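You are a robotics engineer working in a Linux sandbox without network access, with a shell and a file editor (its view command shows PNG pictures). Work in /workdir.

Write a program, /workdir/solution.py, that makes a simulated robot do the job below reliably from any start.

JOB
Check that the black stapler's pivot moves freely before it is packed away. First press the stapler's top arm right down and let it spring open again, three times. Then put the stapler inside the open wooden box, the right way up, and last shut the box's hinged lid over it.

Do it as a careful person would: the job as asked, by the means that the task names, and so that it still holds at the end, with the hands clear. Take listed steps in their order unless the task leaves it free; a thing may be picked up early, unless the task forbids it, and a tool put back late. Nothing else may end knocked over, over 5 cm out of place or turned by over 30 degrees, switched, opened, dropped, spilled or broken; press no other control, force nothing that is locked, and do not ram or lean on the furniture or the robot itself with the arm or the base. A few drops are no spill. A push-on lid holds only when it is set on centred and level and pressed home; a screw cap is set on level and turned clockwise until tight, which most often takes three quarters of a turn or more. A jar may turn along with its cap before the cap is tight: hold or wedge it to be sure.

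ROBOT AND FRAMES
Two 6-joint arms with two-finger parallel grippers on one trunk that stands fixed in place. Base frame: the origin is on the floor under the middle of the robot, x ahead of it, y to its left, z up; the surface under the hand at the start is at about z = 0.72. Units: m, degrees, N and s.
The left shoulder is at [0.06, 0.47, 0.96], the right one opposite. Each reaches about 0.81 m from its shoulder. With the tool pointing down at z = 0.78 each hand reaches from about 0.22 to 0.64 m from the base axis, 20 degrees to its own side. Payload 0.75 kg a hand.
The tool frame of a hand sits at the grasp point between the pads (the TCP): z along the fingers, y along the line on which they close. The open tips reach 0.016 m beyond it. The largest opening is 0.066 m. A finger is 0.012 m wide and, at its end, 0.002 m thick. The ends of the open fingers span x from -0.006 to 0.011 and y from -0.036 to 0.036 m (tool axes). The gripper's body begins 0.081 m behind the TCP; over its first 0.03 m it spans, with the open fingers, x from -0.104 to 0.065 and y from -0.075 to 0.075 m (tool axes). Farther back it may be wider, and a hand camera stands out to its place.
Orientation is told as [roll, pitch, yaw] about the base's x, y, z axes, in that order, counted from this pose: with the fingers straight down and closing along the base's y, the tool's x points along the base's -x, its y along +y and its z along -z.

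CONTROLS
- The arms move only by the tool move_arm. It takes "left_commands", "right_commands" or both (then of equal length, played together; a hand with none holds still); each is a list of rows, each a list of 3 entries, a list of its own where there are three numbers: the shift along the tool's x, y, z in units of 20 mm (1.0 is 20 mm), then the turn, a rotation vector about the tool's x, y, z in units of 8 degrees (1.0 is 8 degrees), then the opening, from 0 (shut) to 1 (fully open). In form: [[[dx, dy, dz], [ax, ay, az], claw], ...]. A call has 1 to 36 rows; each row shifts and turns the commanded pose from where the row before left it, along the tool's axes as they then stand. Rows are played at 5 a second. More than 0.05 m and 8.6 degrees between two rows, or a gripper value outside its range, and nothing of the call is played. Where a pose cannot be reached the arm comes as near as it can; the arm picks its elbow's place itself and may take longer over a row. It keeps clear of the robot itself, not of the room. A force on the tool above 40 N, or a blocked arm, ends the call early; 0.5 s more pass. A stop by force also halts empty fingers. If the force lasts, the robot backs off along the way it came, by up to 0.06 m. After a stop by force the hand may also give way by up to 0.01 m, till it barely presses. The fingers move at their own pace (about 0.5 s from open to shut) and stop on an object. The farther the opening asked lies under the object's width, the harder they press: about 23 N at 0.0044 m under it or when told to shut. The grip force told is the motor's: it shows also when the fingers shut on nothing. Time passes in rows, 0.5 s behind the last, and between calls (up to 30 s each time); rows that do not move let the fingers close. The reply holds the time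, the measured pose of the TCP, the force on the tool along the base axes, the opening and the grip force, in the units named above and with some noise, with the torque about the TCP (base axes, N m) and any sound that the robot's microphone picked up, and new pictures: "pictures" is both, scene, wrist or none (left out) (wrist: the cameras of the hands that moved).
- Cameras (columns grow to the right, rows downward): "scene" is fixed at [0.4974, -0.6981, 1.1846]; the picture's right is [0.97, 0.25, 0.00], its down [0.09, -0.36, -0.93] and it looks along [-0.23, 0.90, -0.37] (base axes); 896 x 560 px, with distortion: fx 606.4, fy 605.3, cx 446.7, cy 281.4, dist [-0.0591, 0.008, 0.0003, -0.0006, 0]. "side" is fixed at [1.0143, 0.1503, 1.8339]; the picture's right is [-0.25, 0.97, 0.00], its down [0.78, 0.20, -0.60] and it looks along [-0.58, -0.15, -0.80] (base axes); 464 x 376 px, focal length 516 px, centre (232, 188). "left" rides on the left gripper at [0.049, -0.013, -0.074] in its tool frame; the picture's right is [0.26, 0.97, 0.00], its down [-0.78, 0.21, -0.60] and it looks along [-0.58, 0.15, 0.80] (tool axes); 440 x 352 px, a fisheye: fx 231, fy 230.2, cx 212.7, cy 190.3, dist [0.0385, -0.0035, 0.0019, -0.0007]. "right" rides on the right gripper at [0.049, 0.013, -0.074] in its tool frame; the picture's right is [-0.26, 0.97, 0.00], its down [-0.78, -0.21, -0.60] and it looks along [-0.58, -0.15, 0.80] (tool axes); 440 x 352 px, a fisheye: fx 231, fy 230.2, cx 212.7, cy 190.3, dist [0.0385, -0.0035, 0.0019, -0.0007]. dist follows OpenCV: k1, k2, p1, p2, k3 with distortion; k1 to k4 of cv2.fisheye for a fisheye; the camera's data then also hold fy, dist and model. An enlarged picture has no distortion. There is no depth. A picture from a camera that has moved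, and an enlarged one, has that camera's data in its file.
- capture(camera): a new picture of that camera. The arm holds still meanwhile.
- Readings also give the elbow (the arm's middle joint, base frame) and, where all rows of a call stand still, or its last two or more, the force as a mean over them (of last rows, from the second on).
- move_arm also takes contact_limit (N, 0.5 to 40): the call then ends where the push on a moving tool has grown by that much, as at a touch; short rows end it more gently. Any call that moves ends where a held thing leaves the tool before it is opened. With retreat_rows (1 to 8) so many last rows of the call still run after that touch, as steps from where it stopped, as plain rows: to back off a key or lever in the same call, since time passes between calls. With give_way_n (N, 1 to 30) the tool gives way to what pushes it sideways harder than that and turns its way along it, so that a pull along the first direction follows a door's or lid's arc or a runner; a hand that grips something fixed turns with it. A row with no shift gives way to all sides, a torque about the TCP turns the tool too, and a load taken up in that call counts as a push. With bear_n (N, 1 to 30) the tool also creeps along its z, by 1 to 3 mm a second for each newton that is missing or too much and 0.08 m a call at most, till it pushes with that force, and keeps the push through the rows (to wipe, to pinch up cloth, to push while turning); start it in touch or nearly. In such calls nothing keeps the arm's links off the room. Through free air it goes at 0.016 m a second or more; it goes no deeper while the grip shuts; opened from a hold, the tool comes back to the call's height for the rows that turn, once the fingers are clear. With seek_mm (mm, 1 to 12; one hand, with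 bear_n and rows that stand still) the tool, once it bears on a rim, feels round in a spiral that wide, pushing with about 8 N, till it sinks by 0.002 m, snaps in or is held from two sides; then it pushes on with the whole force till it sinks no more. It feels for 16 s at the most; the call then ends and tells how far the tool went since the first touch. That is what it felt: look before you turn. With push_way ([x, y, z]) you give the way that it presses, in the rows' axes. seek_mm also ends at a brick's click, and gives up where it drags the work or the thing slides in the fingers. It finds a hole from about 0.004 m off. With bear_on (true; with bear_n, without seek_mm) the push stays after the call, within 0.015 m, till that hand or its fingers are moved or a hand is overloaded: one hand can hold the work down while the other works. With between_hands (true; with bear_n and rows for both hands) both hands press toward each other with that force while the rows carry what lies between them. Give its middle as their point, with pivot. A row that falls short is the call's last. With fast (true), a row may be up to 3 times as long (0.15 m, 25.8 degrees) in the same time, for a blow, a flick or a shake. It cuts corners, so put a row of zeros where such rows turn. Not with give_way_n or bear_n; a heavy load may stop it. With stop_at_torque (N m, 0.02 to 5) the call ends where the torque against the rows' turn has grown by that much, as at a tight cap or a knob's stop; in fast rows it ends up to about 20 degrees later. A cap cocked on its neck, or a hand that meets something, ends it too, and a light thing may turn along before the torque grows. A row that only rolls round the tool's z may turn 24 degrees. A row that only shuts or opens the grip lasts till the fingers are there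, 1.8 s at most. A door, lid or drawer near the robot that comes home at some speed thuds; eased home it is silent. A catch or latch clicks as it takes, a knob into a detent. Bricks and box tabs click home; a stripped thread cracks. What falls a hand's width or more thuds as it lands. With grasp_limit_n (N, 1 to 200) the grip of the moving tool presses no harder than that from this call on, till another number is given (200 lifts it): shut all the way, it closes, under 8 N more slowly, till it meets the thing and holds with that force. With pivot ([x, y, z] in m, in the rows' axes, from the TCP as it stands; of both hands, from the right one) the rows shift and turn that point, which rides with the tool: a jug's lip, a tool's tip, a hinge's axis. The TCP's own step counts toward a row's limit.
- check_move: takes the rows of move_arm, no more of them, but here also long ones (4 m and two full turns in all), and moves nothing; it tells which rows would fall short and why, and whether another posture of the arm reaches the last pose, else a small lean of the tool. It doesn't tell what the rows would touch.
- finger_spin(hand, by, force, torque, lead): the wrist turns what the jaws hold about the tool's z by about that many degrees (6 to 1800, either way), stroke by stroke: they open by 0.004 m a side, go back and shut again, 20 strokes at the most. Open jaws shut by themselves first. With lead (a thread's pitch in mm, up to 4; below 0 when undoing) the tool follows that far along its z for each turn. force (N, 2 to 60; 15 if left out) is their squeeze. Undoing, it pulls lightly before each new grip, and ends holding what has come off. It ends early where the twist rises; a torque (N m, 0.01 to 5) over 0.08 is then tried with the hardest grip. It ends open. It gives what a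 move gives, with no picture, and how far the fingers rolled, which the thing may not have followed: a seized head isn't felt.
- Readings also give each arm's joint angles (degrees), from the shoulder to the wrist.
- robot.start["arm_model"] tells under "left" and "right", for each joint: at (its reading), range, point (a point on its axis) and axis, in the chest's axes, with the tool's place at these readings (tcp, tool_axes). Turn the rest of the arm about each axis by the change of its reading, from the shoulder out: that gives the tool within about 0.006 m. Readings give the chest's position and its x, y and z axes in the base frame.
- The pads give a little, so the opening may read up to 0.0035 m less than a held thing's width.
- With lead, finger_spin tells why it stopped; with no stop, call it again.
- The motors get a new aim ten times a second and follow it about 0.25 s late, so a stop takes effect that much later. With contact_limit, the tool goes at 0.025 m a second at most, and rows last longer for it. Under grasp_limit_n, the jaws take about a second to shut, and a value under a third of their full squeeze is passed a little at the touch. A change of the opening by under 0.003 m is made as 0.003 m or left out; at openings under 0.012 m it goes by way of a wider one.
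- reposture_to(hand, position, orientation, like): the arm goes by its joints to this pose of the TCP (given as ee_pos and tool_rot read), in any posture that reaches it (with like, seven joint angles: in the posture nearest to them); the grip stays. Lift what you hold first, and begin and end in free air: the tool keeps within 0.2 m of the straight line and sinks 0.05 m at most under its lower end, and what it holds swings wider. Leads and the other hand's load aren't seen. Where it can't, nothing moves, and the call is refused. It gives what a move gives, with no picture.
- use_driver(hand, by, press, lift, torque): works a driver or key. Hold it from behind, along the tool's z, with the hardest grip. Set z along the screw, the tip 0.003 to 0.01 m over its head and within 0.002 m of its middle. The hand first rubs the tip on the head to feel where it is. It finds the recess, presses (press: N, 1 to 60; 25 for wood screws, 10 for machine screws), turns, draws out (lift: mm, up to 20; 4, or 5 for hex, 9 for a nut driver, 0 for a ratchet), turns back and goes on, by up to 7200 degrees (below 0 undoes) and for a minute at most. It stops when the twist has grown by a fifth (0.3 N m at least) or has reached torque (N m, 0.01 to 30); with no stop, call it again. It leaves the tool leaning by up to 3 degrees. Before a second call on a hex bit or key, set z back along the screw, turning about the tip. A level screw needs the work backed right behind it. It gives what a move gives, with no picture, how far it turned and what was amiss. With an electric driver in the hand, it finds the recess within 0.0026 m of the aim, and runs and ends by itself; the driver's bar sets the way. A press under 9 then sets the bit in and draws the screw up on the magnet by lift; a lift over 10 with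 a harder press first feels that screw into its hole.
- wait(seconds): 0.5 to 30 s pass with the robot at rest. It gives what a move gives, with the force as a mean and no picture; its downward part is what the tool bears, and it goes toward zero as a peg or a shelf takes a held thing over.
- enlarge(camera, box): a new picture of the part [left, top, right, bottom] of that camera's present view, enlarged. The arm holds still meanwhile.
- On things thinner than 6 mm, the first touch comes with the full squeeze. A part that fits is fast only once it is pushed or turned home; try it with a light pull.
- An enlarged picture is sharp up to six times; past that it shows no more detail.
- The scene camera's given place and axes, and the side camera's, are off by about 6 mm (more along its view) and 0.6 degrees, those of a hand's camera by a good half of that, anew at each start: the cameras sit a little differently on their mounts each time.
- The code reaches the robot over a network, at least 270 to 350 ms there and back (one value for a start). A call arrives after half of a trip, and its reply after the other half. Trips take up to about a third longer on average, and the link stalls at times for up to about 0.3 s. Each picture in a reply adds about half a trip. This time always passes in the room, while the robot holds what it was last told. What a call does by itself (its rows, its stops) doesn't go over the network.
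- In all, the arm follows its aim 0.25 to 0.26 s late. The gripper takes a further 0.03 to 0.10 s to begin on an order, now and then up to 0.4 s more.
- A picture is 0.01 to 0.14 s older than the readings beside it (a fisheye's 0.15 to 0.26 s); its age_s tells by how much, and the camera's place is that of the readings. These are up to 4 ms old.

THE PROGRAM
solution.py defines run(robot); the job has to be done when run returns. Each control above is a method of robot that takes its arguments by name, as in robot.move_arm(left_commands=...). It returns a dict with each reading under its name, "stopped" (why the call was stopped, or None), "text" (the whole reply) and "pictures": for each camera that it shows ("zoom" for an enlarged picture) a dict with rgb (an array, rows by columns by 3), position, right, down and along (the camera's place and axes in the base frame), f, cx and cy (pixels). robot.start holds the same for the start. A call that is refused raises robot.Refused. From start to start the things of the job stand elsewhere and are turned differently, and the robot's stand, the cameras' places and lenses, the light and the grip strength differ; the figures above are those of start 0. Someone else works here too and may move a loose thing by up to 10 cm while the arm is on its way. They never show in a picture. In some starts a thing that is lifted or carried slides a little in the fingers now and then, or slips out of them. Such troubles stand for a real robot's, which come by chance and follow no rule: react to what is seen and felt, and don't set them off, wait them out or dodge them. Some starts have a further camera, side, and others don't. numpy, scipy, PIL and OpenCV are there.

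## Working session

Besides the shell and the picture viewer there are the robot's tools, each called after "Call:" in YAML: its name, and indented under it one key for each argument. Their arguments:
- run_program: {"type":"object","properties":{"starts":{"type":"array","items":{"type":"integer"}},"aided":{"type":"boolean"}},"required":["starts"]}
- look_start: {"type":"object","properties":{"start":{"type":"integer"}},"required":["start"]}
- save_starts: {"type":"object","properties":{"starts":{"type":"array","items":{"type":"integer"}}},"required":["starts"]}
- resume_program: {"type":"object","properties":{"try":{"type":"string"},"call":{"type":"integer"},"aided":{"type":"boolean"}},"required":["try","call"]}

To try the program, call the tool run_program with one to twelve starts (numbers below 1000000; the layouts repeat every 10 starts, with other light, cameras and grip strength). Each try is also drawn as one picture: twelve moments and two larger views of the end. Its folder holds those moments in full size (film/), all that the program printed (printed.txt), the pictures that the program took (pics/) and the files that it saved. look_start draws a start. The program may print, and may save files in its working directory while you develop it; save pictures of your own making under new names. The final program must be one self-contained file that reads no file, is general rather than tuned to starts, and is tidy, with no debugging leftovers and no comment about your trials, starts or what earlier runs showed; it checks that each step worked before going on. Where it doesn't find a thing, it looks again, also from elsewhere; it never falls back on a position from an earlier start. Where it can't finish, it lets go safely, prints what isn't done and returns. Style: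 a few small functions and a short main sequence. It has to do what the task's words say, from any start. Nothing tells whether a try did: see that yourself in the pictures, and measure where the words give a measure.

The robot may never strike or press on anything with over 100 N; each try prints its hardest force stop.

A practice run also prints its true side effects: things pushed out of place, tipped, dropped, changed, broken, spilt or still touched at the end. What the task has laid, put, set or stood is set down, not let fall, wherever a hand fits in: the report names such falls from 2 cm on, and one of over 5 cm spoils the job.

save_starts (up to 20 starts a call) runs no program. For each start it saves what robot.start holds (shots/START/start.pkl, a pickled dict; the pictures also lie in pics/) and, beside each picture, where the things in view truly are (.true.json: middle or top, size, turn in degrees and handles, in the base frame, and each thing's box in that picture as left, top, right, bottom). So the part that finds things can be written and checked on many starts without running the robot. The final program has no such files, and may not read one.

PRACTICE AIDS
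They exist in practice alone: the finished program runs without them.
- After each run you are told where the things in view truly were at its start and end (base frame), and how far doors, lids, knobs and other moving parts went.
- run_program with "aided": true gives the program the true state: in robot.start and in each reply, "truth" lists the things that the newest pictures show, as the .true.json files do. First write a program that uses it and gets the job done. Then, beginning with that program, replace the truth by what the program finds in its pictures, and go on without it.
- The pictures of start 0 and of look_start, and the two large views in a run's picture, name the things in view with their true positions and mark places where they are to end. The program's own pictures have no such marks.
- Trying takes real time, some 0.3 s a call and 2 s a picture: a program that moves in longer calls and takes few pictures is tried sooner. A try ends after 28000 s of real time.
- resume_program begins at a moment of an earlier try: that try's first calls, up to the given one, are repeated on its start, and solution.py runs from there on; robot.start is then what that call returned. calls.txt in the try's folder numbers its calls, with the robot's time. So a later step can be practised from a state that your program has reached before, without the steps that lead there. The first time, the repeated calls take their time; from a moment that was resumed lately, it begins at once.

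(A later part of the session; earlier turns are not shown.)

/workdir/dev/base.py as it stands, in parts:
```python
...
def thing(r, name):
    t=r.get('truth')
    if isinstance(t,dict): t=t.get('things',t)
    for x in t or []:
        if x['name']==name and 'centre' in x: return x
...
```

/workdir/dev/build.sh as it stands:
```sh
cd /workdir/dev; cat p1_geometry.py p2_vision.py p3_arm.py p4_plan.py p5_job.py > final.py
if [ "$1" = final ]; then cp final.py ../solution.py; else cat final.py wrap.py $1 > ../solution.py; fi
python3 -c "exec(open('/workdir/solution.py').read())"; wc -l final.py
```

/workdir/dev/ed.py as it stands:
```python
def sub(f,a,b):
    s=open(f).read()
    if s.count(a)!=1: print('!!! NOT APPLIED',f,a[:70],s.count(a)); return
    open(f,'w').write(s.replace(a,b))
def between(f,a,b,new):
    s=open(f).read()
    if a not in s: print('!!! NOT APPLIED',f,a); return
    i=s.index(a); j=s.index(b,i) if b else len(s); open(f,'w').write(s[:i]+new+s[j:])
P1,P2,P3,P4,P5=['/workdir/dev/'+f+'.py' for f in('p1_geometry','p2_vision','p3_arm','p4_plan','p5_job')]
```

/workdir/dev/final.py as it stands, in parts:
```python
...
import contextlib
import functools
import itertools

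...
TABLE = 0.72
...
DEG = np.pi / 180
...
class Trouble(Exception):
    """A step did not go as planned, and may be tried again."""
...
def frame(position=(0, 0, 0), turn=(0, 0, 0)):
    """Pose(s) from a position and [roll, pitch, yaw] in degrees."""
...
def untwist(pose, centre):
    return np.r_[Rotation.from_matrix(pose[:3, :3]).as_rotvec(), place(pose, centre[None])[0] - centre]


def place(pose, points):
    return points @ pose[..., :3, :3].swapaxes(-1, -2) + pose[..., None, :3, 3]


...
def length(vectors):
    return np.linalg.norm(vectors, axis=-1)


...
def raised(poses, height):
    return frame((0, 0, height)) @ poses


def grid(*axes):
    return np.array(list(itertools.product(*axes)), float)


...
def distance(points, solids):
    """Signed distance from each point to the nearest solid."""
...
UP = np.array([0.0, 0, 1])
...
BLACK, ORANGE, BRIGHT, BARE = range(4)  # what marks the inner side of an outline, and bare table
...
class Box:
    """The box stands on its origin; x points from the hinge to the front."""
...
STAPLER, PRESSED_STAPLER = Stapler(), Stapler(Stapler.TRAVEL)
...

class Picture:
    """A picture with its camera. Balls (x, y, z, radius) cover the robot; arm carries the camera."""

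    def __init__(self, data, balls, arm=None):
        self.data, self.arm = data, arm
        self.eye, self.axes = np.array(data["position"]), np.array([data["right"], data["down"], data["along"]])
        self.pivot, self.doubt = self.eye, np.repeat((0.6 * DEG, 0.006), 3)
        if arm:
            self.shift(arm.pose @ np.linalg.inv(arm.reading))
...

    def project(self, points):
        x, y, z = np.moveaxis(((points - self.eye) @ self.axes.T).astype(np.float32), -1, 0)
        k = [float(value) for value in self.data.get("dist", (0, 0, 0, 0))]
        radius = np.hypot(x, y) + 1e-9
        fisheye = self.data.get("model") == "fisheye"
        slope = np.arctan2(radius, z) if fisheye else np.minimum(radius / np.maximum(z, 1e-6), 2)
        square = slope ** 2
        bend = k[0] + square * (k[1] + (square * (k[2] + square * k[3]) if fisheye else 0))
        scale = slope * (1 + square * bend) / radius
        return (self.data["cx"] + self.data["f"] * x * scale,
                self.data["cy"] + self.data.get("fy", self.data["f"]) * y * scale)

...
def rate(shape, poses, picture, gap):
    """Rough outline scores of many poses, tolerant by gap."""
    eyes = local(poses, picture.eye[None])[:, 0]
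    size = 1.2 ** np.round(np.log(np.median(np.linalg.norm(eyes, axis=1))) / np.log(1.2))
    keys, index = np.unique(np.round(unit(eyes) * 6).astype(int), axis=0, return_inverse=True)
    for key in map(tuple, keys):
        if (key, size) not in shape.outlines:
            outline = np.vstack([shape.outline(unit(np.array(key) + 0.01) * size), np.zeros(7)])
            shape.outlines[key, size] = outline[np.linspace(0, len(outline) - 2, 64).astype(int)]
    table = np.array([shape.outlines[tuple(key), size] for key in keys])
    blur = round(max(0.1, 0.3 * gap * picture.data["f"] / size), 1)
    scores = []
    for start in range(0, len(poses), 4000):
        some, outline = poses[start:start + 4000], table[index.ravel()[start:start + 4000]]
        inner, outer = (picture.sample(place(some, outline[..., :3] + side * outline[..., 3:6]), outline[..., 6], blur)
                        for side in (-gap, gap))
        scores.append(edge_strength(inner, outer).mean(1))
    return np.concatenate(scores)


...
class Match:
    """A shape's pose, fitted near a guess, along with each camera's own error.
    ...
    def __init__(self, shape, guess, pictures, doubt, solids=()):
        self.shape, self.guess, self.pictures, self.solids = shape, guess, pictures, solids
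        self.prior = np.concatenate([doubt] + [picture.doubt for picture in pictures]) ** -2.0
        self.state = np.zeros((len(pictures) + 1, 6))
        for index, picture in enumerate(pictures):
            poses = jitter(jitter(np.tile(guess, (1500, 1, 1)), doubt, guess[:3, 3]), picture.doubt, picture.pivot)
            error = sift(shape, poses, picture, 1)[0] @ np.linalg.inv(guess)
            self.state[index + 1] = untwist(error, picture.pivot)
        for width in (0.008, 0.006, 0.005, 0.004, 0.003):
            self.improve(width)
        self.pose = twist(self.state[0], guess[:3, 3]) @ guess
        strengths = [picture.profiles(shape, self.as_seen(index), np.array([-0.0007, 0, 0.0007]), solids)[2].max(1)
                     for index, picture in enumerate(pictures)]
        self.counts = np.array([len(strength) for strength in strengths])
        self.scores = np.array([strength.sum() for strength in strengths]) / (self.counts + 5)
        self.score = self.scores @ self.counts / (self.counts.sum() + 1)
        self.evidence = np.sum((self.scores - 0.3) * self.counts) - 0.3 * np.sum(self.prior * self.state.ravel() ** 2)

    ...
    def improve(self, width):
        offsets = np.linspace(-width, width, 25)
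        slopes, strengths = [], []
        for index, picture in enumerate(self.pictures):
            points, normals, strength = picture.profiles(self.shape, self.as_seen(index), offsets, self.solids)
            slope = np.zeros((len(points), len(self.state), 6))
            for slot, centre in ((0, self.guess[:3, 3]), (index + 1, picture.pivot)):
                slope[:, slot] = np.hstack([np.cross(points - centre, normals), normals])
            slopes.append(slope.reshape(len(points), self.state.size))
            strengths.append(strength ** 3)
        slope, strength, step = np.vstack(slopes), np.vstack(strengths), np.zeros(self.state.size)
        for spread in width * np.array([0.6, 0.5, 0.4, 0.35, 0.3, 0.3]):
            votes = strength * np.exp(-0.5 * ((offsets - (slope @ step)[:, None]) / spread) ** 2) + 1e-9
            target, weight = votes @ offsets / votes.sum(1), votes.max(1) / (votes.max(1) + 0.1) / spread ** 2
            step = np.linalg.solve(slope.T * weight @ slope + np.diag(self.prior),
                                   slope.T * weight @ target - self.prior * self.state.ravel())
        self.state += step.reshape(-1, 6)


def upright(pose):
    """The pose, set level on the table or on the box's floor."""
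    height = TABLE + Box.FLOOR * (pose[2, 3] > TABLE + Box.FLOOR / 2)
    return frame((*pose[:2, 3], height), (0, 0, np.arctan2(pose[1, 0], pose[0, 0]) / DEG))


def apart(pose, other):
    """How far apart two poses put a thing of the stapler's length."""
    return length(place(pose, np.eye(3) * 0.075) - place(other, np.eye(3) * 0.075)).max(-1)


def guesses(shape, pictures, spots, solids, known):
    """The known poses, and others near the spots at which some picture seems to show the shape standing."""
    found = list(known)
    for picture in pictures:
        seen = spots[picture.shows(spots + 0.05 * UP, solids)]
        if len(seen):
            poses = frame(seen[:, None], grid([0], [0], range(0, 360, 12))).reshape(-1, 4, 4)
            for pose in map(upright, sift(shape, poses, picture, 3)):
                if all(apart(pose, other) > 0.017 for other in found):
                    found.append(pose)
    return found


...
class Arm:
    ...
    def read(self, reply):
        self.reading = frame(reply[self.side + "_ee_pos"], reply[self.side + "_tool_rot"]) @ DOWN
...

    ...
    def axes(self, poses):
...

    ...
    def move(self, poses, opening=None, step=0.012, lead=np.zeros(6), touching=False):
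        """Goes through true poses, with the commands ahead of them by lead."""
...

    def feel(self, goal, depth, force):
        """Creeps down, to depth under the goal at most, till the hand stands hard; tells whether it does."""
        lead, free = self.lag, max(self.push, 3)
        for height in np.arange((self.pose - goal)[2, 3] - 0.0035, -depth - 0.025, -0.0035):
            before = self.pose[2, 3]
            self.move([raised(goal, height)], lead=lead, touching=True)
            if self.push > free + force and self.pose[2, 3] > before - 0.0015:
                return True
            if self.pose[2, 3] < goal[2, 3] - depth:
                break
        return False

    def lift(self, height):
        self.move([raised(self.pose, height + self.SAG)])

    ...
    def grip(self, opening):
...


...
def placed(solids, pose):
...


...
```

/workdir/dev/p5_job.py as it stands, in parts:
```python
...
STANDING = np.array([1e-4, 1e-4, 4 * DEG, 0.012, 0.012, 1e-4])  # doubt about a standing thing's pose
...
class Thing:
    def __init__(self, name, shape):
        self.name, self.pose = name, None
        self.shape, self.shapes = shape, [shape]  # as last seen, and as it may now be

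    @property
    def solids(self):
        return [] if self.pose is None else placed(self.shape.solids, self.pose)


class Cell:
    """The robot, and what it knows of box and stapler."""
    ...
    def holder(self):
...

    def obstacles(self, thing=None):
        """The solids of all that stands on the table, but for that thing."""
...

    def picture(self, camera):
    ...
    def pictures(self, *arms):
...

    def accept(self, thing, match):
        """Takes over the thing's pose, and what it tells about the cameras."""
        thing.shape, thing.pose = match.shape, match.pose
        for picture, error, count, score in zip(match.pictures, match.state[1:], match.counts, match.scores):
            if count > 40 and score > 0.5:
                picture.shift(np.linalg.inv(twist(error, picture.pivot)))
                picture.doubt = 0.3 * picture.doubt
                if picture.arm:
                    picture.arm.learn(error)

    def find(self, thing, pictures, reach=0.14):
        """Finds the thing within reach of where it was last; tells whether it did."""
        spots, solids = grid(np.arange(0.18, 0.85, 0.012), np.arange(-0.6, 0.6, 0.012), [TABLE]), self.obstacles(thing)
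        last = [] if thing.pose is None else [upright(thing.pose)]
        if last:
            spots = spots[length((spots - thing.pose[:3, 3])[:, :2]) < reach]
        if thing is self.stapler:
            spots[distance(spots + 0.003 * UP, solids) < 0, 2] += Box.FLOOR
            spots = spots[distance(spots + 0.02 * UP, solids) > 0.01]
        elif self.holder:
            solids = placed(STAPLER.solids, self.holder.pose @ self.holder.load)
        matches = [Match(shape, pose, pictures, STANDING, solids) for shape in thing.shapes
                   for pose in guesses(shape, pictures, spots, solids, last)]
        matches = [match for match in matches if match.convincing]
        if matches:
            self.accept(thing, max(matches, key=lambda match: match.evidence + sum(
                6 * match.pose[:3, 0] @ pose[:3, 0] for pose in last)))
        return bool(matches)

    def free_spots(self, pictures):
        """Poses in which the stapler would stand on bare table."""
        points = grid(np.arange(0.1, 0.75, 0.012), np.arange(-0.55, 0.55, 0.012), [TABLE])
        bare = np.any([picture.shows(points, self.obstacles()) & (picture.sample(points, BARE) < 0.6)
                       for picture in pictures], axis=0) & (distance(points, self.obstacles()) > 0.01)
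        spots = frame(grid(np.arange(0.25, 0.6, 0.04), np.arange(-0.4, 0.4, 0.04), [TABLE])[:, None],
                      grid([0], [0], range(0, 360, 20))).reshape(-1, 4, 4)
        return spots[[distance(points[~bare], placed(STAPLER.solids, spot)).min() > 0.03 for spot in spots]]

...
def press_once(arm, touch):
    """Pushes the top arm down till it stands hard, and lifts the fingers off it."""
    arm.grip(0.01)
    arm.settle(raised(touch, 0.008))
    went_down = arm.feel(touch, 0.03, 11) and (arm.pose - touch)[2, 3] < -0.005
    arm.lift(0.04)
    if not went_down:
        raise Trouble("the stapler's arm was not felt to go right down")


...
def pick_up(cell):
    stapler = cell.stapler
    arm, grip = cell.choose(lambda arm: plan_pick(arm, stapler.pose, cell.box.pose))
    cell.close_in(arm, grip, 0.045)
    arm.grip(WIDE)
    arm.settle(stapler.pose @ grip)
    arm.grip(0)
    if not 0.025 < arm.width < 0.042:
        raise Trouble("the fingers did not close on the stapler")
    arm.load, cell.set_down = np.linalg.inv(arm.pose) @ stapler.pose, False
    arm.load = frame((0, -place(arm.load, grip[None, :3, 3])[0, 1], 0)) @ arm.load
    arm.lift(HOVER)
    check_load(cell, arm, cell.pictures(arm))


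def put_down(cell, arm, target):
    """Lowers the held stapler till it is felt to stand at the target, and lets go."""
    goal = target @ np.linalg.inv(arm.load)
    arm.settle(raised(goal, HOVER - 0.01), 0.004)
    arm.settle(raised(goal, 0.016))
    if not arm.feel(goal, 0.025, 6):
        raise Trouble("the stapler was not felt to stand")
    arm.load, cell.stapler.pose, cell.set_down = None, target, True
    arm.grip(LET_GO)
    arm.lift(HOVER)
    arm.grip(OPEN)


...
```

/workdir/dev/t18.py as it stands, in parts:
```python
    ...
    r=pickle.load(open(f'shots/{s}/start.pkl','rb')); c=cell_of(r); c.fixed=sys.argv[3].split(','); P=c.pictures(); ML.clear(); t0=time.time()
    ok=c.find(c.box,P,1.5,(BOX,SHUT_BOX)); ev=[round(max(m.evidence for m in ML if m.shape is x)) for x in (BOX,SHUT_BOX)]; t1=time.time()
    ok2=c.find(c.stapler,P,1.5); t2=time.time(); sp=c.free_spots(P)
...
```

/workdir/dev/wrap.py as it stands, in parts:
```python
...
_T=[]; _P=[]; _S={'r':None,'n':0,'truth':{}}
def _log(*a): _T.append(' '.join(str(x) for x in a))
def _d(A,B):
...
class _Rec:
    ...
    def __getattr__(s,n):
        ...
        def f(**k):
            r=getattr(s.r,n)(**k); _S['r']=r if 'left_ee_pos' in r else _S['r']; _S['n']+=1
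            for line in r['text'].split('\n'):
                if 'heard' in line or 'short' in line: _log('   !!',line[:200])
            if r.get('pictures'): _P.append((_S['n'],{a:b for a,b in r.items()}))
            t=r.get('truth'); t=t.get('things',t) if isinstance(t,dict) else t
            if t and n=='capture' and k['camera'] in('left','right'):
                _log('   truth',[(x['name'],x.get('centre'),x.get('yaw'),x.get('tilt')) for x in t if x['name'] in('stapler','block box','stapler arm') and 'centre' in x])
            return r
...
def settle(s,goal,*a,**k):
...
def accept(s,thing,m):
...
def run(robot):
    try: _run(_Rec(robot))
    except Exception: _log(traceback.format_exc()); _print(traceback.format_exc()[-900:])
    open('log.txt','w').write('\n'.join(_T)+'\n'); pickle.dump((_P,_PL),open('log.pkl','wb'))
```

```bash
cd /workdir; sh dev/lg.sh 012_start2/ 0 1 | head -0; cat > dev/lg.sh <<'E'
# lg.sh run from to [width]
awk -v a=$2 -v b=$3 '{ if ($1 ~ /^[0-9]+$/) n=$1; if (n>=a && n<=b) print }' runs/$1/log.txt | sed "s/  */ /g; s/\[ /[/g; s/ \]/]/g; s/, None, None//; s/('stapler arm'[^)]*), //; s/settle<settle/settle/" | cut -c1-${4:-200}
E
sh dev/lg.sh 012_start2 0 135 150 | grep -v "feel<\|settle\|grip<"
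```

```text
 1 t=3 l travel<park at [0.1999 0.3976 1.0639] lag [-0.1 -1.9 3.9 0.3 0. 0.1] F [6.9, -2.5, 6.4] w 0.0659 span 0.343 
 2 t=5 r travel<park at [0.3016 -0.3992 1.0603] lag [1.6 0.3 0.3 -0.2 0.7 0.2] F [12.2, 2.2, 7.1] w 0.0659 span 0.393 
 4 SEE box [0.2861 -0.2527 0.72 -0. 0. 177.9] [0.64 0.65] [256 202] ev 155 others []
 4 SEE stapler [0.2691 -0.0909 0.72 -0. 0. -165.7] [0.72 0.77] [141 87] ev 98 others [(55, 152)]
 4 SEE stapler [0.269 -0.0912 0.72 -0. 0. -165.7] [0.72 0.77] [141 87] ev 99 others [(55, 151)]
 5 t=20 l travel<park at [0.2012 0.282 1.063] lag [1.2 0. 3. 0.3 -0.7 -0.1] F [-0.3, 0.3, 6.0] w 0.0659 span 0.383 
 6 t=25 r travel<hover at [0.3167 -0.0823 0.8799] lag [0.8 -3.1 -0.8 -1.1 0.1 -0.2] F [-8.7, -14.9, -0.2] w 0.0659 span 0.459 
 truth [('stapler', [0.275, -0.085, 0.736], -166.0, 0), ('block box', [0.291, -0.251, 0.754], 178.0, 0)]
 9 SEE stapler [0.2691 -0.0931 0.72 -0. 0. -167.7] [0.7 0.69 0.74] [142 59 63] ev 106 others [(62, 153)] [4.6 1.5 -4.5 -1.3 -1.2 6.1]
 truth [('stapler', [0.275, -0.085, 0.736], -166.0, 0), ('block box', [0.291, -0.251, 0.754], 178.0, 0)]
 17 SEE stapler [0.2724 -0.0938 0.72 -0. 0. -167.4] [0.68 0.66 0.78] [132 32 74] ev 96 others [(60, 152)] [6. 3.1 -6.1 -1.7 -1.2 6.7]
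 31 t=54 r lift<press_once at [0.321 -0.0905 0.818] lag [-3.6 -8.4 -20.3 -2.4 1.2 0.] F [-1.7, -2.9, -9.5] w 0.0102 span 0.437 
 32 t=55 r travel<hover at [0.3203 -0.0855 0.8797] lag [0.9 -2.7 -0.9 -0.7 -0.4 -0.1] F [3.5, 5.7, 5.4] w 0.0659 span 0.446 
 truth [('stapler', [0.274, -0.085, 0.736], -166.0, 0), ('block box', [0.291, -0.251, 0.754], 178.0, 0)]
 35 SEE stapler [0.2725 -0.0955 0.72 -0. 0. -167.1] [0.7 0.65 0.74] [142 65 68] ev 110 others [(69, 151)] [6.6 2.3 -6. -2.5 -1.2 7.9]
 truth [('stapler', [0.274, -0.085, 0.736], -166.0, 0), ('block box', [0.291, -0.251, 0.754], 178.0, 0)]
 44 SEE stapler [0.2731 -0.094 0.72 -0. 0. -167.2] [0.68 0.67 0.79] [132 30 74] ev 97 others [(92, 4), (60, 153)] [7.7 4.2 -6.4 -3.1 -1.2 7.9]
 !! heard: thud
 58 t=86 r lift<press_once at [0.3201 -0.0884 0.8191] lag [-3.9 -6.5 -19.3 -2.3 1.2 0.3] F [-1.7, -2.1, -9.8] w 0.0095 span 0.434 
 59 t=88 r travel<hover at [0.3208 -0.0844 0.8795] lag [0.8 -1.7 -1.3 -0.7 -0.2 -0.3] F [4.8, 5.4, 4.2] w 0.0659 span 0.443 
 truth [('stapler', [0.273, -0.086, 0.736], -166.0, 0), ('block box', [0.291, -0.251, 0.754], 178.0, 0)]
 62 SEE stapler [0.2735 -0.0957 0.72 0. -0. -167.4] [0.71 0.65 0.74] [142 63 71] ev 110 others [(67, 151)] [7.5 2.8 -6. -3.5 -1. 8.9]
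 truth [('stapler', [0.273, -0.086, 0.736], -166.0, 0), ('block box', [0.291, -0.251, 0.754], 178.0, 0)]
 71 SEE stapler [0.2737 -0.0934 0.72 -0. 0. -167.2] [0.68 0.66 0.79] [133 30 73] ev 97 others [(93, 3)] [8.4 3.9 -6.7 -4.1 -0.8 8.]
 !! heard: thud
 86 t=120 r lift<press_once at [0.3228 -0.0906 0.8202] lag [-2.4 -7. -18. -2.4 0.9 0.2] F [-1.2, -2.2, -9.4] w 0.0104 span 0.436 
 87 t=121 r travel<hover at [0.3258 -0.0833 0.8817] lag [5. -1.1 0.9 -0.4 -0.4 -0.2] F [4.4, 5.2, 5.3] w 0.0659 span 0.446 
 truth [('stapler', [0.273, -0.086, 0.736], -165.0, 0), ('block box', [0.291, -0.251, 0.754], 178.0, 0)]
 90 SEE stapler [0.2745 -0.095 0.72 0. 0. -167.] [0.71 0.62 0.75] [142 63 68] ev 108 others [(66, 151)] [8. 2.6 -6.3 -4.4 -0.4 9.2]
 91 t=131 r travel<hover at [0.2893 -0.0906 0.8557] lag [0.4 0.1 3.6 -0.3 -0.5 0.3] F [3.2, 3.9, 5.5] w 0.0659 span 0.487 
 truth [('stapler', [0.273, -0.086, 0.736], -165.0, 0), ('block box', [0.291, -0.251, 0.754], 178.0, 0)]
 94 SEE stapler [0.2721 -0.0905 0.72 -0. 0. -164.8] [0.71 0.7 0.77] [138 35 121] ev 125 others [(84, 151)] [9.8 2.5 -3.3 -5.2 -1.4 10.7]
 truth [('stapler', [0.273, -0.086, 0.736], -165.0, 0), ('block box', [0.291, -0.251, 0.754], 178.0, 0)]
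101 SEE stapler [0.2734 -0.0886 0.72 -0. 0. -164.5] [0.69 0.44 0.81] [128 20 123] ev 115 others [(74, 151), (112, 3), (76, 151)] [11.3 3.3 -2.9 -5.4 -
109 t=184 r lift<pick_up at [0.2828 -0.0866 0.8545] lag [-2.8 -5.6 -18.8 -2.4 1.2 0.1] F [-7.6, -6.7, -1.6] w 0.0 span 0.497 stopped in row 9 (right h
PRINT pack_stapler: the stapler slipped out of the fingers
110 t=188 r travel<park at [0.2998 -0.278 1.0613] lag [0.5 2.5 1.2 0.4 0.9 0.1] F [12.4, 8.5, 7.8] w 0.0 span 0.425 
112 SEE box [0.2856 -0.2553 0.72 -0. 0. 178.] [0.68 0.66] [227 202] ev 158 others []
112 SEE stapler [0.2867 -0.0972 0.72 -0. 0. -164.9] [0.71 0.69] [142 88] ev 92 others [(91, 1), (50, 152)]
112 SEE stapler [0.2866 -0.0974 0.72 -0. 0. -164.8] [0.71 0.69] [142 88] ev 93 others [(50, 152)]
113 t=208 r travel<hover at [0.2986 -0.0956 0.8574] lag [-1.7 -3.3 5.4 0.2 -0.2 0.] F [-9.6, -12.4, 1.4] w 0.0659 span 0.462 
 truth [('stapler', [0.293, -0.091, 0.736], -164.0, 0), ('block box', [0.291, -0.251, 0.754], 178.0, 0)]
116 SEE stapler [0.2953 -0.0977 0.72 0. 0. -165.4] [0.71 0.7 0.76] [142 48 122] ev 133 others [(88, 151), (86, 151)] [10.7 2.5 -2.7 -5.1 -0.6 10.1]
 truth [('stapler', [0.382, -0.071, 0.736], -164.0, 0), ('block box', [0.291, -0.251, 0.754], 178.0, 0)]
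123 SEE stapler [0.3839 -0.075 0.72 0. 0. -164.1] [0.75 0.69 0.71] [140 68 114] ev 134 others [(85, 24), (78, 151)] [9. 1.3 -3.8 -4.8 -0.8 11.3]
PRINT pack_stapler: the stapler is not where it was
124 t=231 r travel<hover at [0.3973 -0.0695 0.8613] lag [-0.3 -0.1 9.3 0.8 -0.5 0.2] F [4.2, 4.4, 5.8] w 0.0659 span 0.565 
 truth [('stapler', [0.382, -0.071, 0.736], -164.0, 0), ('block box', [0.291, -0.251, 0.754], 178.0, 0)]
127 SEE stapler [0.383 -0.0755 0.72 -0. 0. -162.8] [0.76 0.71 0.76] [141 32 121] ev 133 others [(84, 151)] [8.9 1.3 -3.1 -4.6 -0.8 10.5]
 truth [('stapler', [0.382, -0.071, 0.736], -164.0, 0), ('block box', [0.291, -0.251, 0.754], 178.0, 0)]
135 SEE stapler [0.382 -0.0745 0.72 -0. 0. -162.6] [0.75 0.49 0.78] [130 18 123] ev 121 others [(71, 151), (119, 3), (73, 150)] [9.7 2.4 -3. -4.8 -1. awk: fatal: cannot open file `runs/012_start2/*/log.txt' for reading: No such file or directory
```

```bash
cd /workdir; sh dev/lg.sh 012_start2 136 200 175 | grep -v "grip<\|settled"; sh dev/lg.sh 012_start20 0 200 165 | grep -B22 PRINT | grep -v settled
```

```text
137 t=251 r settle at [0.3956 -0.0704 0.7931] lag [-0.3 -0.7 -3.2 -0.4 0.3 0.1] F [14.1, 12.3, -0.1] w 0.058 span 0.556 
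138 t=252 r settle at [0.3971 -0.067 0.7872] lag [1.4 1.7 6.8 0.3 -0.2 0.] F [-5.5, -3.9, 4.5] w 0.058 span 0.556 
139 t=254 r settle at [0.3961 -0.0683 0.774] lag [1.7 2.2 6.5 0.5 -0.3 -0.1] F [-0.2, 0.0, 5.2] w 0.058 span 0.554 
140 t=255 r settle at [0.3959 -0.0685 0.7678] lag [1.9 2.4 7.3 0.5 -0.4 -0.3] F [-0.1, 0.1, 4.8] w 0.058 span 0.554 
142 t=260 r lift<pick_up at [0.3923 -0.071 0.8469] lag [-1.6 -3.8 -24.8 -1.9 1.8 0.1] F [-1.9, -2.4, -11.9] w 0.0353 span 0.568 
 truth [('stapler', [0.379, -0.076, 0.819], -164.0, 3), ('block box', [0.291, -0.251, 0.754], 178.0, 0)]
145 SEE stapler [0.3773 -0.0791 0.8027 -0.1 -2. -163.6] [0.69 0.24 0.79] [99 6 90] ev 81 others [] [8.5 1.6 -3.2 -4.3 -2.3 10.5]
146 t=270 r travel<hover at [0.2767 -0.2366 0.8636] lag [1.5 2.3 8. 0.8 -0.6 -0.5] F [2.2, 2.6, 4.3] w 0.0353 span 0.372 
 truth [('stapler', [0.278, -0.247, 0.837], -99.0, 3), ('block box', [0.291, -0.251, 0.754], 178.0, 0)]
149 SEE box [0.2915 -0.2496 0.72 -0. 0. 178.3] [0.73 0.77 0.5] [240 140 57] ev 175 others [(-40, 173), (-41, 180)] [7.6 3.1 -6.3 -6.5 -0.8 17.1]
149 SEE stapler [0.2743 -0.252 0.8087 -2.3 3.6 -97.6] [0.66 0.51 0.74] [24 38 91] ev 54 others [] [7.4 3. -6.5 -6.4 -1. 16.6]
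150 t=276 r settle at [0.2785 -0.2319 0.8439] lag [-2. -2.2 3.2 1. -0.1 -0.2] F [-9.2, -11.2, -2.7] w 0.0353 span 0.381 
151 t=277 r settle at [0.2829 -0.2276 0.8471] lag [-1. -2.4 1.7 0.7 -0.1 -0.] F [-9.5, -12.5, -2.8] w 0.0353 span 0.388 
152 t=279 r settle at [0.2839 -0.224 0.8371] lag [0.9 1. 4.8 0.5 -0.3 0.] F [-2.6, -4.9, 1.4] w 0.0353 span 0.388 
153 t=280 r settle at [0.2821 -0.2248 0.8249] lag [0.8 3.6 5.7 0.8 -0.7 0.1] F [2.6, 3.0, 4.3] w 0.0353 span 0.382 
154 t=282 r settle at [0.2828 -0.2267 0.8122] lag [1.4 4.3 6. 1.1 -0.9 0.1] F [1.7, 3.6, 5.4] w 0.0353 span 0.38 
155 t=283 r settle at [0.2819 -0.228 0.7979] lag [1.1 3.6 4.8 1. -0.7 0.1] F [1.5, 1.9, 4.0] w 0.0353 span 0.378 
156 t=284 r settle at [0.2813 -0.2283 0.7902] lag [0.3 2.8 5.3 0.7 -0.3 0.1] F [0.4, -0.2, 4.3] w 0.0353 span 0.378 
157 t=286 r feel<put_down at [0.2824 -0.2272 0.7862] lag [0.6 3.2 4.9 0.6 -0.2 0.2] F [1.1, -0.6, 3.6] w 0.0353 span 0.378 
158 t=287 r feel<put_down at [0.2828 -0.2266 0.7831] lag [0.9 3.8 5.3 0.9 -0.4 0.1] F [2.8, 3.2, 4.3] w 0.0353 span 0.377 
159 t=288 r feel<put_down at [0.2831 -0.2264 0.78] lag [1.2 3.9 5.7 1. -0.4 0.2] F [2.1, 2.7, 4.5] w 0.0353 span 0.377 
160 t=289 r feel<put_down at [0.2828 -0.227 0.7763] lag [1. 3.4 5.5 0.8 -0.4 0.2] F [0.4, 0.6, 4.0] w 0.0353 span 0.377 
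161 t=291 r feel<put_down at [0.2832 -0.2268 0.7727] lag [1.3 3.6 5.4 0.9 -0.4 0.2] F [3.1, 2.9, 4.0] w 0.0353 span 0.376 
162 t=292 r feel<put_down at [0.2833 -0.2269 0.7694] lag [1.4 3.5 5.6 0.9 -0.5 0.2] F [1.8, 2.8, 3.6] w 0.0353 span 0.376 
163 t=293 r feel<put_down at [0.2832 -0.2268 0.7653] lag [1.3 3.6 5. 1. -0.5 0.2] F [2.0, 2.0, 3.2] w 0.0353 span 0.376 
164 t=294 r feel<put_down at [0.2826 -0.2273 0.7613] lag [0.8 3.1 4.5 0.8 -0.3 0.2] F [0.9, -0.1, 3.7] w 0.0353 span 0.376 
165 t=296 r feel<put_down at [0.2826 -0.2279 0.7595] lag [0.7 2.5 6.2 0.8 -0.4 0.2] F [-4.1, -2.8, 9.0] w 0.0353 span 0.375 
166 t=297 r feel<put_down at [0.2827 -0.2272 0.7569] lag [0.8 3.2 7.1 0.9 -0.5 0.] F [-4.5, -2.9, 10.4] w 0.0354 span 0.375 
167 t=298 r feel<put_down at [0.283 -0.2266 0.7543] lag [1. 3.7 8. 1. -0.6 0.1] F [-3.1, -1.5, 11.8] w 0.0353 span 0.375 
168 t=299 r feel<put_down at [0.2833 -0.2261 0.7512] lag [1.3 4.2 8.4 1.1 -0.7 -0.] F [-5.1, -3.4, 12.3] w 0.0353 span 0.376 
 !! heard: thud
169 t=300 r feel<put_down at [0.2834 -0.2258 0.7489] lag [1.4 4.5 9.6 1.1 -0.8 -0.] F [-3.0, -1.1, 18.7] w 0.0353 span 0.376 
170 t=302 r feel<put_down at [0.2835 -0.2257 0.7488] lag [1.5 4.7 13. 1.2 -0.8 -0.] F [-2.0, -1.3, 26.7] w 0.0353 span 0.376 
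172 t=306 r lift<put_down at [0.2782 -0.2302 0.8382] lag [-3.3 -4.3 -9.9 -0.9 1. -0.2] F [-0.2, -2.4, -10.1] w 0.0454 span 0.385 
 truth [('stapler', [0.284, -0.239, 0.742], -100.0, 0), ('block box', [0.291, -0.251, 0.754], 178.0, 0)]
176 SEE box [0.2881 -0.2532 0.72 -0. 0. 178.1] [0.72 0.74 0.51] [220 145 111] ev 169 others [(168, 2), (160, 5), (159, 3), (-98, 260), (-104, 242), (-85, 245)] [6.4 1. -5. -4.
176 SEE stapler [0.2804 -0.2412 0.7265 0. -0. -99.7] [0.27 0.4 0.53] [29 61 122] ev 31 others [(-43, 127), (30, 0), (-24, 138), (-33, 166), (22, 152)] [6.2 1.1 -5.5 -4. -0. 3.
177 t=324 r travel<hover at [0.3952 -0.2125 0.9851] lag [-1.4 -0.9 7.2 0.5 -0.6 0.2] F [2.4, 2.8, 6.7] w 0.0659 span 0.493 
 truth [('stapler', [0.284, -0.239, 0.742], -100.0, 0), ('block box', [0.291, -0.251, 0.754], 178.0, 0)]
180 SEE box [0.2941 -0.2519 0.72 -0. 0. 178.4] [0.73 0.68 0.7] [255 123 136] ev 209 others [(209, 1)] [6.4 0.8 -4.2 -4. -0.4 9.4]
181 t=329 r settle at [0.4002 -0.2098 0.9721] lag [-3.2 -1.8 1.4 0.6 -0.2 -0.] F [-15.9, -9.7, -6.1] w 0.0659 span 0.499 
182 t=337 r shut_lid<attempt at [0.2732 -0.203 0.8598] lag [-0. 3.3 6.3 0.9 -0.4 -0.3] F [-0.6, 1.4, 8.5] w 0.0644 span 0.311 
183 t=339 r settle at [0.2693 -0.2047 0.8478] lag [0.6 4.7 7.3 1.4 -0.6 -0.3] F [-1.0, 3.3, 7.7] w 0.0645 span 0.303 
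184 t=340 r settle at [0.268 -0.2063 0.8392] lag [-0.1 4.6 5.6 1.2 -0.6 -0.4] F [-2.2, 0.6, 6.0] w 0.0645 span 0.302 
 !! right hand out of reach, approached as far as the arm can: row 14 (row 14: the arm would meet the robot's body; short by 0.003 m and 0.0 degrees)
 !! heard: thud
185 t=344 r shut_lid<attempt at [0.2301 -0.2101 0.8269] lag [4.7 -0.3 -4.3 -0.2 -0.5 0.1] F [5.3, 11.8, -9.1] w 0.0641 span 0.286 
186 t=346 r lift<shut_lid at [0.2314 -0.2133 0.9004] lag [1.6 -3.1 -8.2 -0.9 -0. 0.2] F [-1.1, -0.6, -11.5] w 0.0641 span 0.305 
187 t=351 r travel<park at [0.2054 -0.2809 1.0597] lag [5.8 0.7 -0.3 -0.1 -0. 0.1] F [8.2, 9.9, 7.3] w 0.0641 span 0.386 
189 SEE box [0.2958 -0.2436 0.72 -0. 0. 175.9] [0.76 0.63] [185 114] ev 120 others [(108, 161), (107, 161)]
 12 t=32 l settle at [0.2803 0.0584 0.8278] lag [3.6 -1. 6.1 -0.2 -0.7 -0.] F [1.7, -0.1, 5.1] w 0.0659 span 0.493 
 13 t=33 l settle at [0.2807 0.0576 0.8151] lag [3.3 -1.8 6. -0.1 -0.6 0.] F [1.1, -3.5, 6.1] w 0.0659 span 0.493 
 14 t=34 l settle at [0.2808 0.0585 0.81] lag [3. -1.7 4.6 -0.2 -0.8 -0.] F [3.1, -4.5, 5.1] w 0.0659 span 0.49 
 truth [('stapler', [0.322, 0.076, 0.736], 26.0, 0), ('block box', [0.52, -0.011, 0.754], -67.0, 0)]
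 17 SEE stapler [0.3245 0.0824 0.72 -0. -0. 26.6] [0.73 0.78 0.79] [88 83 81] ev 115 others [(109, 4), (67, 151)] [-0.3 -6.9 2.7 5.1 2.1 7.8]
 18 t=40 l grip<press_once at [0.2812 0.0591 0.8086] lag [3.1 -0.6 3.3 -0.1 -0.6 -0.1] F [-1.2, 3.6, 2.8] w 0.0094 span 0.489 
 19 t=41 l settle at [0.2798 0.0631 0.8026] lag [1.8 0.8 2.3 -0.2 -0.6 -0.2] F [-8.5, 15.4, 1.2] w 0.0094 span 0.495 
 20 t=42 l feel<press_once at [0.2806 0.0617 0.8006] lag [1.2 0.8 3.2 -0.2 -0.5 -0.3] F [-9.1, 15.7, 2.8] w 0.0094 span 0.497 
 21 t=43 l feel<press_once at [0.2805 0.0618 0.7973] lag [1.1 0.9 3.4 -0. -0.4 -0.3] F [-7.8, 12.7, 3.8] w 0.0094 span 0.497 
 22 t=44 l feel<press_once at [0.2808 0.0615 0.7943] lag [1.4 0.6 3.9 -0. -0.4 -0.2] F [-5.7, 9.4, 3.9] w 0.0094 span 0.497 
 23 t=45 l feel<press_once at [0.2817 0.0606 0.7918] lag [2.3 -0.3 4.9 -0.3 -0.5 -0.2] F [-2.2, 2.3, 4.7] w 0.0094 span 0.497 
 24 t=46 l feel<press_once at [0.2817 0.0608 0.7876] lag [2.3 -0.1 4.2 -0.2 -0.5 -0.2] F [-4.3, 6.8, 4.7] w 0.0094 span 0.497 
 25 t=47 l feel<press_once at [0.2814 0.0614 0.784] lag [2. 0.5 4.1 -0. -0.4 -0.2] F [-3.4, 7.6, 3.8] w 0.0094 span 0.497 
 26 t=48 l feel<press_once at [0.282 0.0602 0.7812] lag [2.6 -0.7 4.8 -0.2 -0.5 -0.2] F [-0.5, 1.1, 4.6] w 0.0094 span 0.497 
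 27 t=49 l feel<press_once at [0.2816 0.0608 0.7772] lag [2.2 -0.1 4.3 -0. -0.4 -0.2] F [-2.1, 5.5, 4.3] w 0.0094 span 0.497 
 28 t=50 l feel<press_once at [0.2823 0.0601 0.7746] lag [2.9 -0.8 5.2 -0.3 -0.5 -0.2] F [-0.2, 0.8, 4.8] w 0.0094 span 0.497 
 29 t=51 l feel<press_once at [0.2824 0.0595 0.771] lag [3. -1.4 5.1 -0.4 -0.6 -0.2] F [0.2, -0.2, 5.0] w 0.0094 span 0.497 
 30 t=52 l feel<press_once at [0.2821 0.0598 0.767] lag [2.7 -1.1 4.6 -0.3 -0.5 -0.2] F [-0.1, 1.3, 5.6] w 0.0094 span 0.497 
 31 t=53 l feel<press_once at [0.2824 0.0597 0.7645] lag [3. -1.2 5.6 -0.3 -0.5 -0.2] F [1.7, -0.8, 4.5] w 0.0094 span 0.497 
 32 t=55 l lift<press_once at [0.2782 0.0668 0.8098] lag [-3.7 6.1 -17.7 2.1 0.7 -0.1] F [-0.8, 0.8, -8.8] w 0.0094 span 0.499 
PRINT test_pivot: the stapler's arm was not felt to go right down
```

```bash
cd /workdir; export OMP_NUM_THREADS=1 OPENBLAS_NUM_THREADS=1; python3 - <<'E'
exec(open('dev/ed.py').read())
between(P2,"class Picture:","    def project(self",'''def colour_cues(rgb):
    """Per pixel, how far from BLACK, ORANGE, BRIGHT and BARE it is (0 to 1), judged against the table."""
    red, green, blue = cv2.split(cv2.GaussianBlur(rgb.astype(np.float32), (0, 0), 0.7))
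    wood = np.minimum(red, 1.25 * green) - 0.8 * blue
    wood /= max(np.percentile(wood, 90), 10)
    lit, tint = wood >= min(0.7, wood.max()), np.log((green + 6) / (blue + 6))
    hue = np.log((red + 3) / (green + 3)) - 0.17 * np.minimum(tint, np.median(tint[lit]) + 0.55)
    orange = np.clip((hue - np.percentile(hue[lit], 30)) / 0.07, 0, 1) * np.clip(5 * wood - 0.75, 0, 1)
    foreign = np.max([1 - wood, 6 * np.abs(hue - np.median(hue[lit])), 2.5 * (np.median(tint[lit]) - tint)], axis=0)
    cues = [wood / 0.75, 1 - orange, 1.5 - 1.7 * green / np.median(green[lit]), foreign]
    return np.clip(np.dstack(cues), 0, 1).astype(np.float32)


class Picture:
    """A picture with its camera. Balls (x, y, z, radius) cover the robot; arm carries the camera."""

    def __init__(self, data, balls, arm=None):
        self.data, self.arm, self.colours = data, arm, colour_cues(data["rgb"])
        self.eye, self.axes = np.array(data["position"]), np.array([data["right"], data["down"], data["along"]])
        # The camera may be off by doubt (three turns about pivot, three shifts), and most likely is by bias.
        self.pivot, self.doubt, self.bias = self.eye, np.repeat((0.6 * DEG, 0.006), 3), np.zeros(6)
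        if arm:
            correction = arm.pose @ np.linalg.inv(arm.reading)
            self.shift(correction)
            self.pivot, self.doubt, self.bias = arm.pose[:3, 3], arm.doubt, 0.15 * untwist(correction, arm.pose[:3, 3])
        self.covered = np.zeros(data["rgb"].shape[:2], np.uint8)
        balls = balls[(balls[:, :3] - self.eye) @ self.axes[2] > balls[:, 3]]
        for u, v, ball in zip(*self.project(balls[:, :3]), balls):
            cv2.circle(self.covered, (int(u), int(v)), int(data["f"] * ball[3] / length(ball[:3] - self.eye)), 1, -1)
        self.blur = self.blurred = None

    def shift(self, correction):
        self.eye, self.axes = place(correction, self.eye[None])[0], self.axes @ correction[:3, :3].T

    def cues(self, blur):
        if blur != self.blur:
            self.blur, self.blurred = blur, cv2.GaussianBlur(self.colours, (0, 0), blur)
            self.blurred[self.covered > 0] = np.nan
        return self.blurred

''')
sub(P1,"import functools\n","")
sub(P2,"""    for start in range(0, len(poses), 4000):
        some, outline = poses[start:start + 4000], table[index.ravel()[start:start + 4000]]""","""    for start in range(0, len(poses), 1000):
        some, outline = poses[start:start + 1000], table[index.ravel()[start:start + 1000]]""")
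sub(P2,"""        self.state = np.zeros((len(pictures) + 1, 6))
""","""        self.bias = np.array([np.zeros(6)] + [picture.bias for picture in pictures])
        self.state = self.bias.copy()
""")
sub(P2,"self.prior * self.state.ravel() ** 2)","self.prior * self.surprise ** 2)")
sub(P2,"- self.prior * self.state.ravel())","- self.prior * self.surprise)")
sub(P2,"""    @property
    def convincing(self):""","""    @property
    def surprise(self):
        return (self.state - self.bias).ravel()

    @property
    def convincing(self):""")
sub(P5,"picture.doubt = 0.3 * picture.doubt","picture.doubt, picture.bias = 0.3 * picture.doubt, np.zeros(6)")
between(P5,"    def find(self","    def free_spots",'''    def spots(self, thing, reach):
        """Points on the table or the box's floor, within reach of where the thing was last."""
        spots = grid(np.arange(0.18, 0.85, 0.012), np.arange(-0.6, 0.6, 0.012), [TABLE])
        if thing.pose is not None:
            spots = spots[length((spots - thing.pose[:3, 3])[:, :2]) < reach]
        if thing is self.stapler:
            spots[distance(spots + 0.003 * UP, self.box.solids) < 0, 2] += Box.FLOOR
            spots = spots[distance(spots + 0.02 * UP, self.box.solids) > 0.01]
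        return spots

    def find(self, thing, pictures, reach=0.14):
        """Finds the thing within reach of where it was last; tells whether it did."""
        solids = placed(STAPLER.solids, self.holder.pose @ self.holder.load) if self.holder else self.obstacles(thing)
        last = [] if thing.pose is None else [upright(thing.pose)]
        matches = [Match(shape, pose, pictures, STANDING, solids) for shape in thing.shapes for pose in last]
        if not any(match.convincing and match.score > 0.63 for match in matches):
            matches += [Match(shape, pose, pictures, STANDING, solids) for shape in thing.shapes
                        for pose in guesses(shape, pictures, self.spots(thing, reach), solids, last)]
        matches = [match for match in matches if match.convincing]
        if matches:
            self.accept(thing, max(matches, key=lambda match: match.evidence + sum(
                6 * match.pose[:3, 0] @ pose[:3, 0] for pose in last)))
        return bool(matches)

''')
sub(P2,'"""The known poses, and others near the spots at which some picture seems to show the shape standing."""\n    found = list(known)','"""Poses near the spots, other than the known ones, at which some picture seems to show the shape standing."""\n    found = []')
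sub(P2,"for other in found):\n                    found.append(pose)","for other in known + found):\n                    found.append(pose)")
between(P3,"    def feel(self","    def lift(",'''    def feel(self, goal, depth, force, hard=False):
        """Creeps down, to depth under the goal at most, till the push has grown by force; tells whether it has.

        With hard, it goes on till the hand also stands still.
        """
        lead, free = self.lag, max(self.push, 4)
        for height in np.arange((self.pose - goal)[2, 3] - 0.0035, -depth - 0.025, -0.0035):
            before = self.pose[2, 3]
            self.move([raised(goal, height)], lead=lead, touching=True)
            if self.push > free + force and not (hard and self.pose[2, 3] < before - 0.0015):
                return True
            if self.pose[2, 3] < goal[2, 3] - depth:
                break
        return False

''')
sub(P5,"arm.feel(touch, 0.03, 11) and","arm.feel(touch, 0.032, 11, hard=True) and")
sub(P5,"""    arm.settle(raised(goal, 0.016))
    if not arm.feel(goal, 0.025, 6):""","""    arm.settle(raised(goal, 0.02))
    if not arm.feel(goal, 0.025, 3.5):""")
sub(P5,"""    if not 0.025 < arm.width < 0.042:
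        raise Trouble("the fingers did not close on the stapler")
    arm.load, cell.set_down = np.linalg.inv(arm.pose) @ stapler.pose, False
    arm.load = frame((0, -place(arm.load, grip[None, :3, 3])[0, 1], 0)) @ arm.load
""","""    if not (0.025 < arm.width < 0.042 and cell.find(stapler, cell.pictures(arm))
            and apart(arm.pose, stapler.pose @ grip) < 0.025):
        raise Trouble("the fingers did not close on the stapler's middle")
    arm.load, cell.set_down = np.linalg.inv(arm.pose) @ stapler.pose, False
""")
w='dev/wrap.py'
sub(w,"            if r.get('pictures'): _P.append((_S['n'],{a:b for a,b in r.items()}))\n","            if r.get('pictures'): _P.append((_S['n'],r))\n")
sub(w,"def _log(*a): _T.append(' '.join(str(x) for x in a))","_F=open('log.txt','w')\ndef _log(*a): _F.write(' '.join(str(x) for x in a)+'\\n'); _F.flush()")
sub(w,"    open('log.txt','w').write('\\n'.join(_T)+'\\n'); pickle","    import resource; _log('mem',resource.getrusage(0).ru_maxrss//1000,'cpu',round(time.process_time())); pickle")
E
rm -rf runs/002* runs/003* runs/004* runs/006* runs/007* runs/009*/log.pkl runs/010*/log.pkl; sh dev/build.sh; sed -i 's/P,1.5,(BOX,SHUT_BOX))/P,1.5)/; s/for x in (BOX,SHUT_BOX)/for x in (BOX,)/' dev/t18.py; /usr/bin/time -v python3 dev/t18.py 24 26 scene,side 2 2>&1 | grep "True\|Maximum res\|Error\|line"
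```

```text
1094 final.py
bash: line 201: /usr/bin/time: No such file or directory
```

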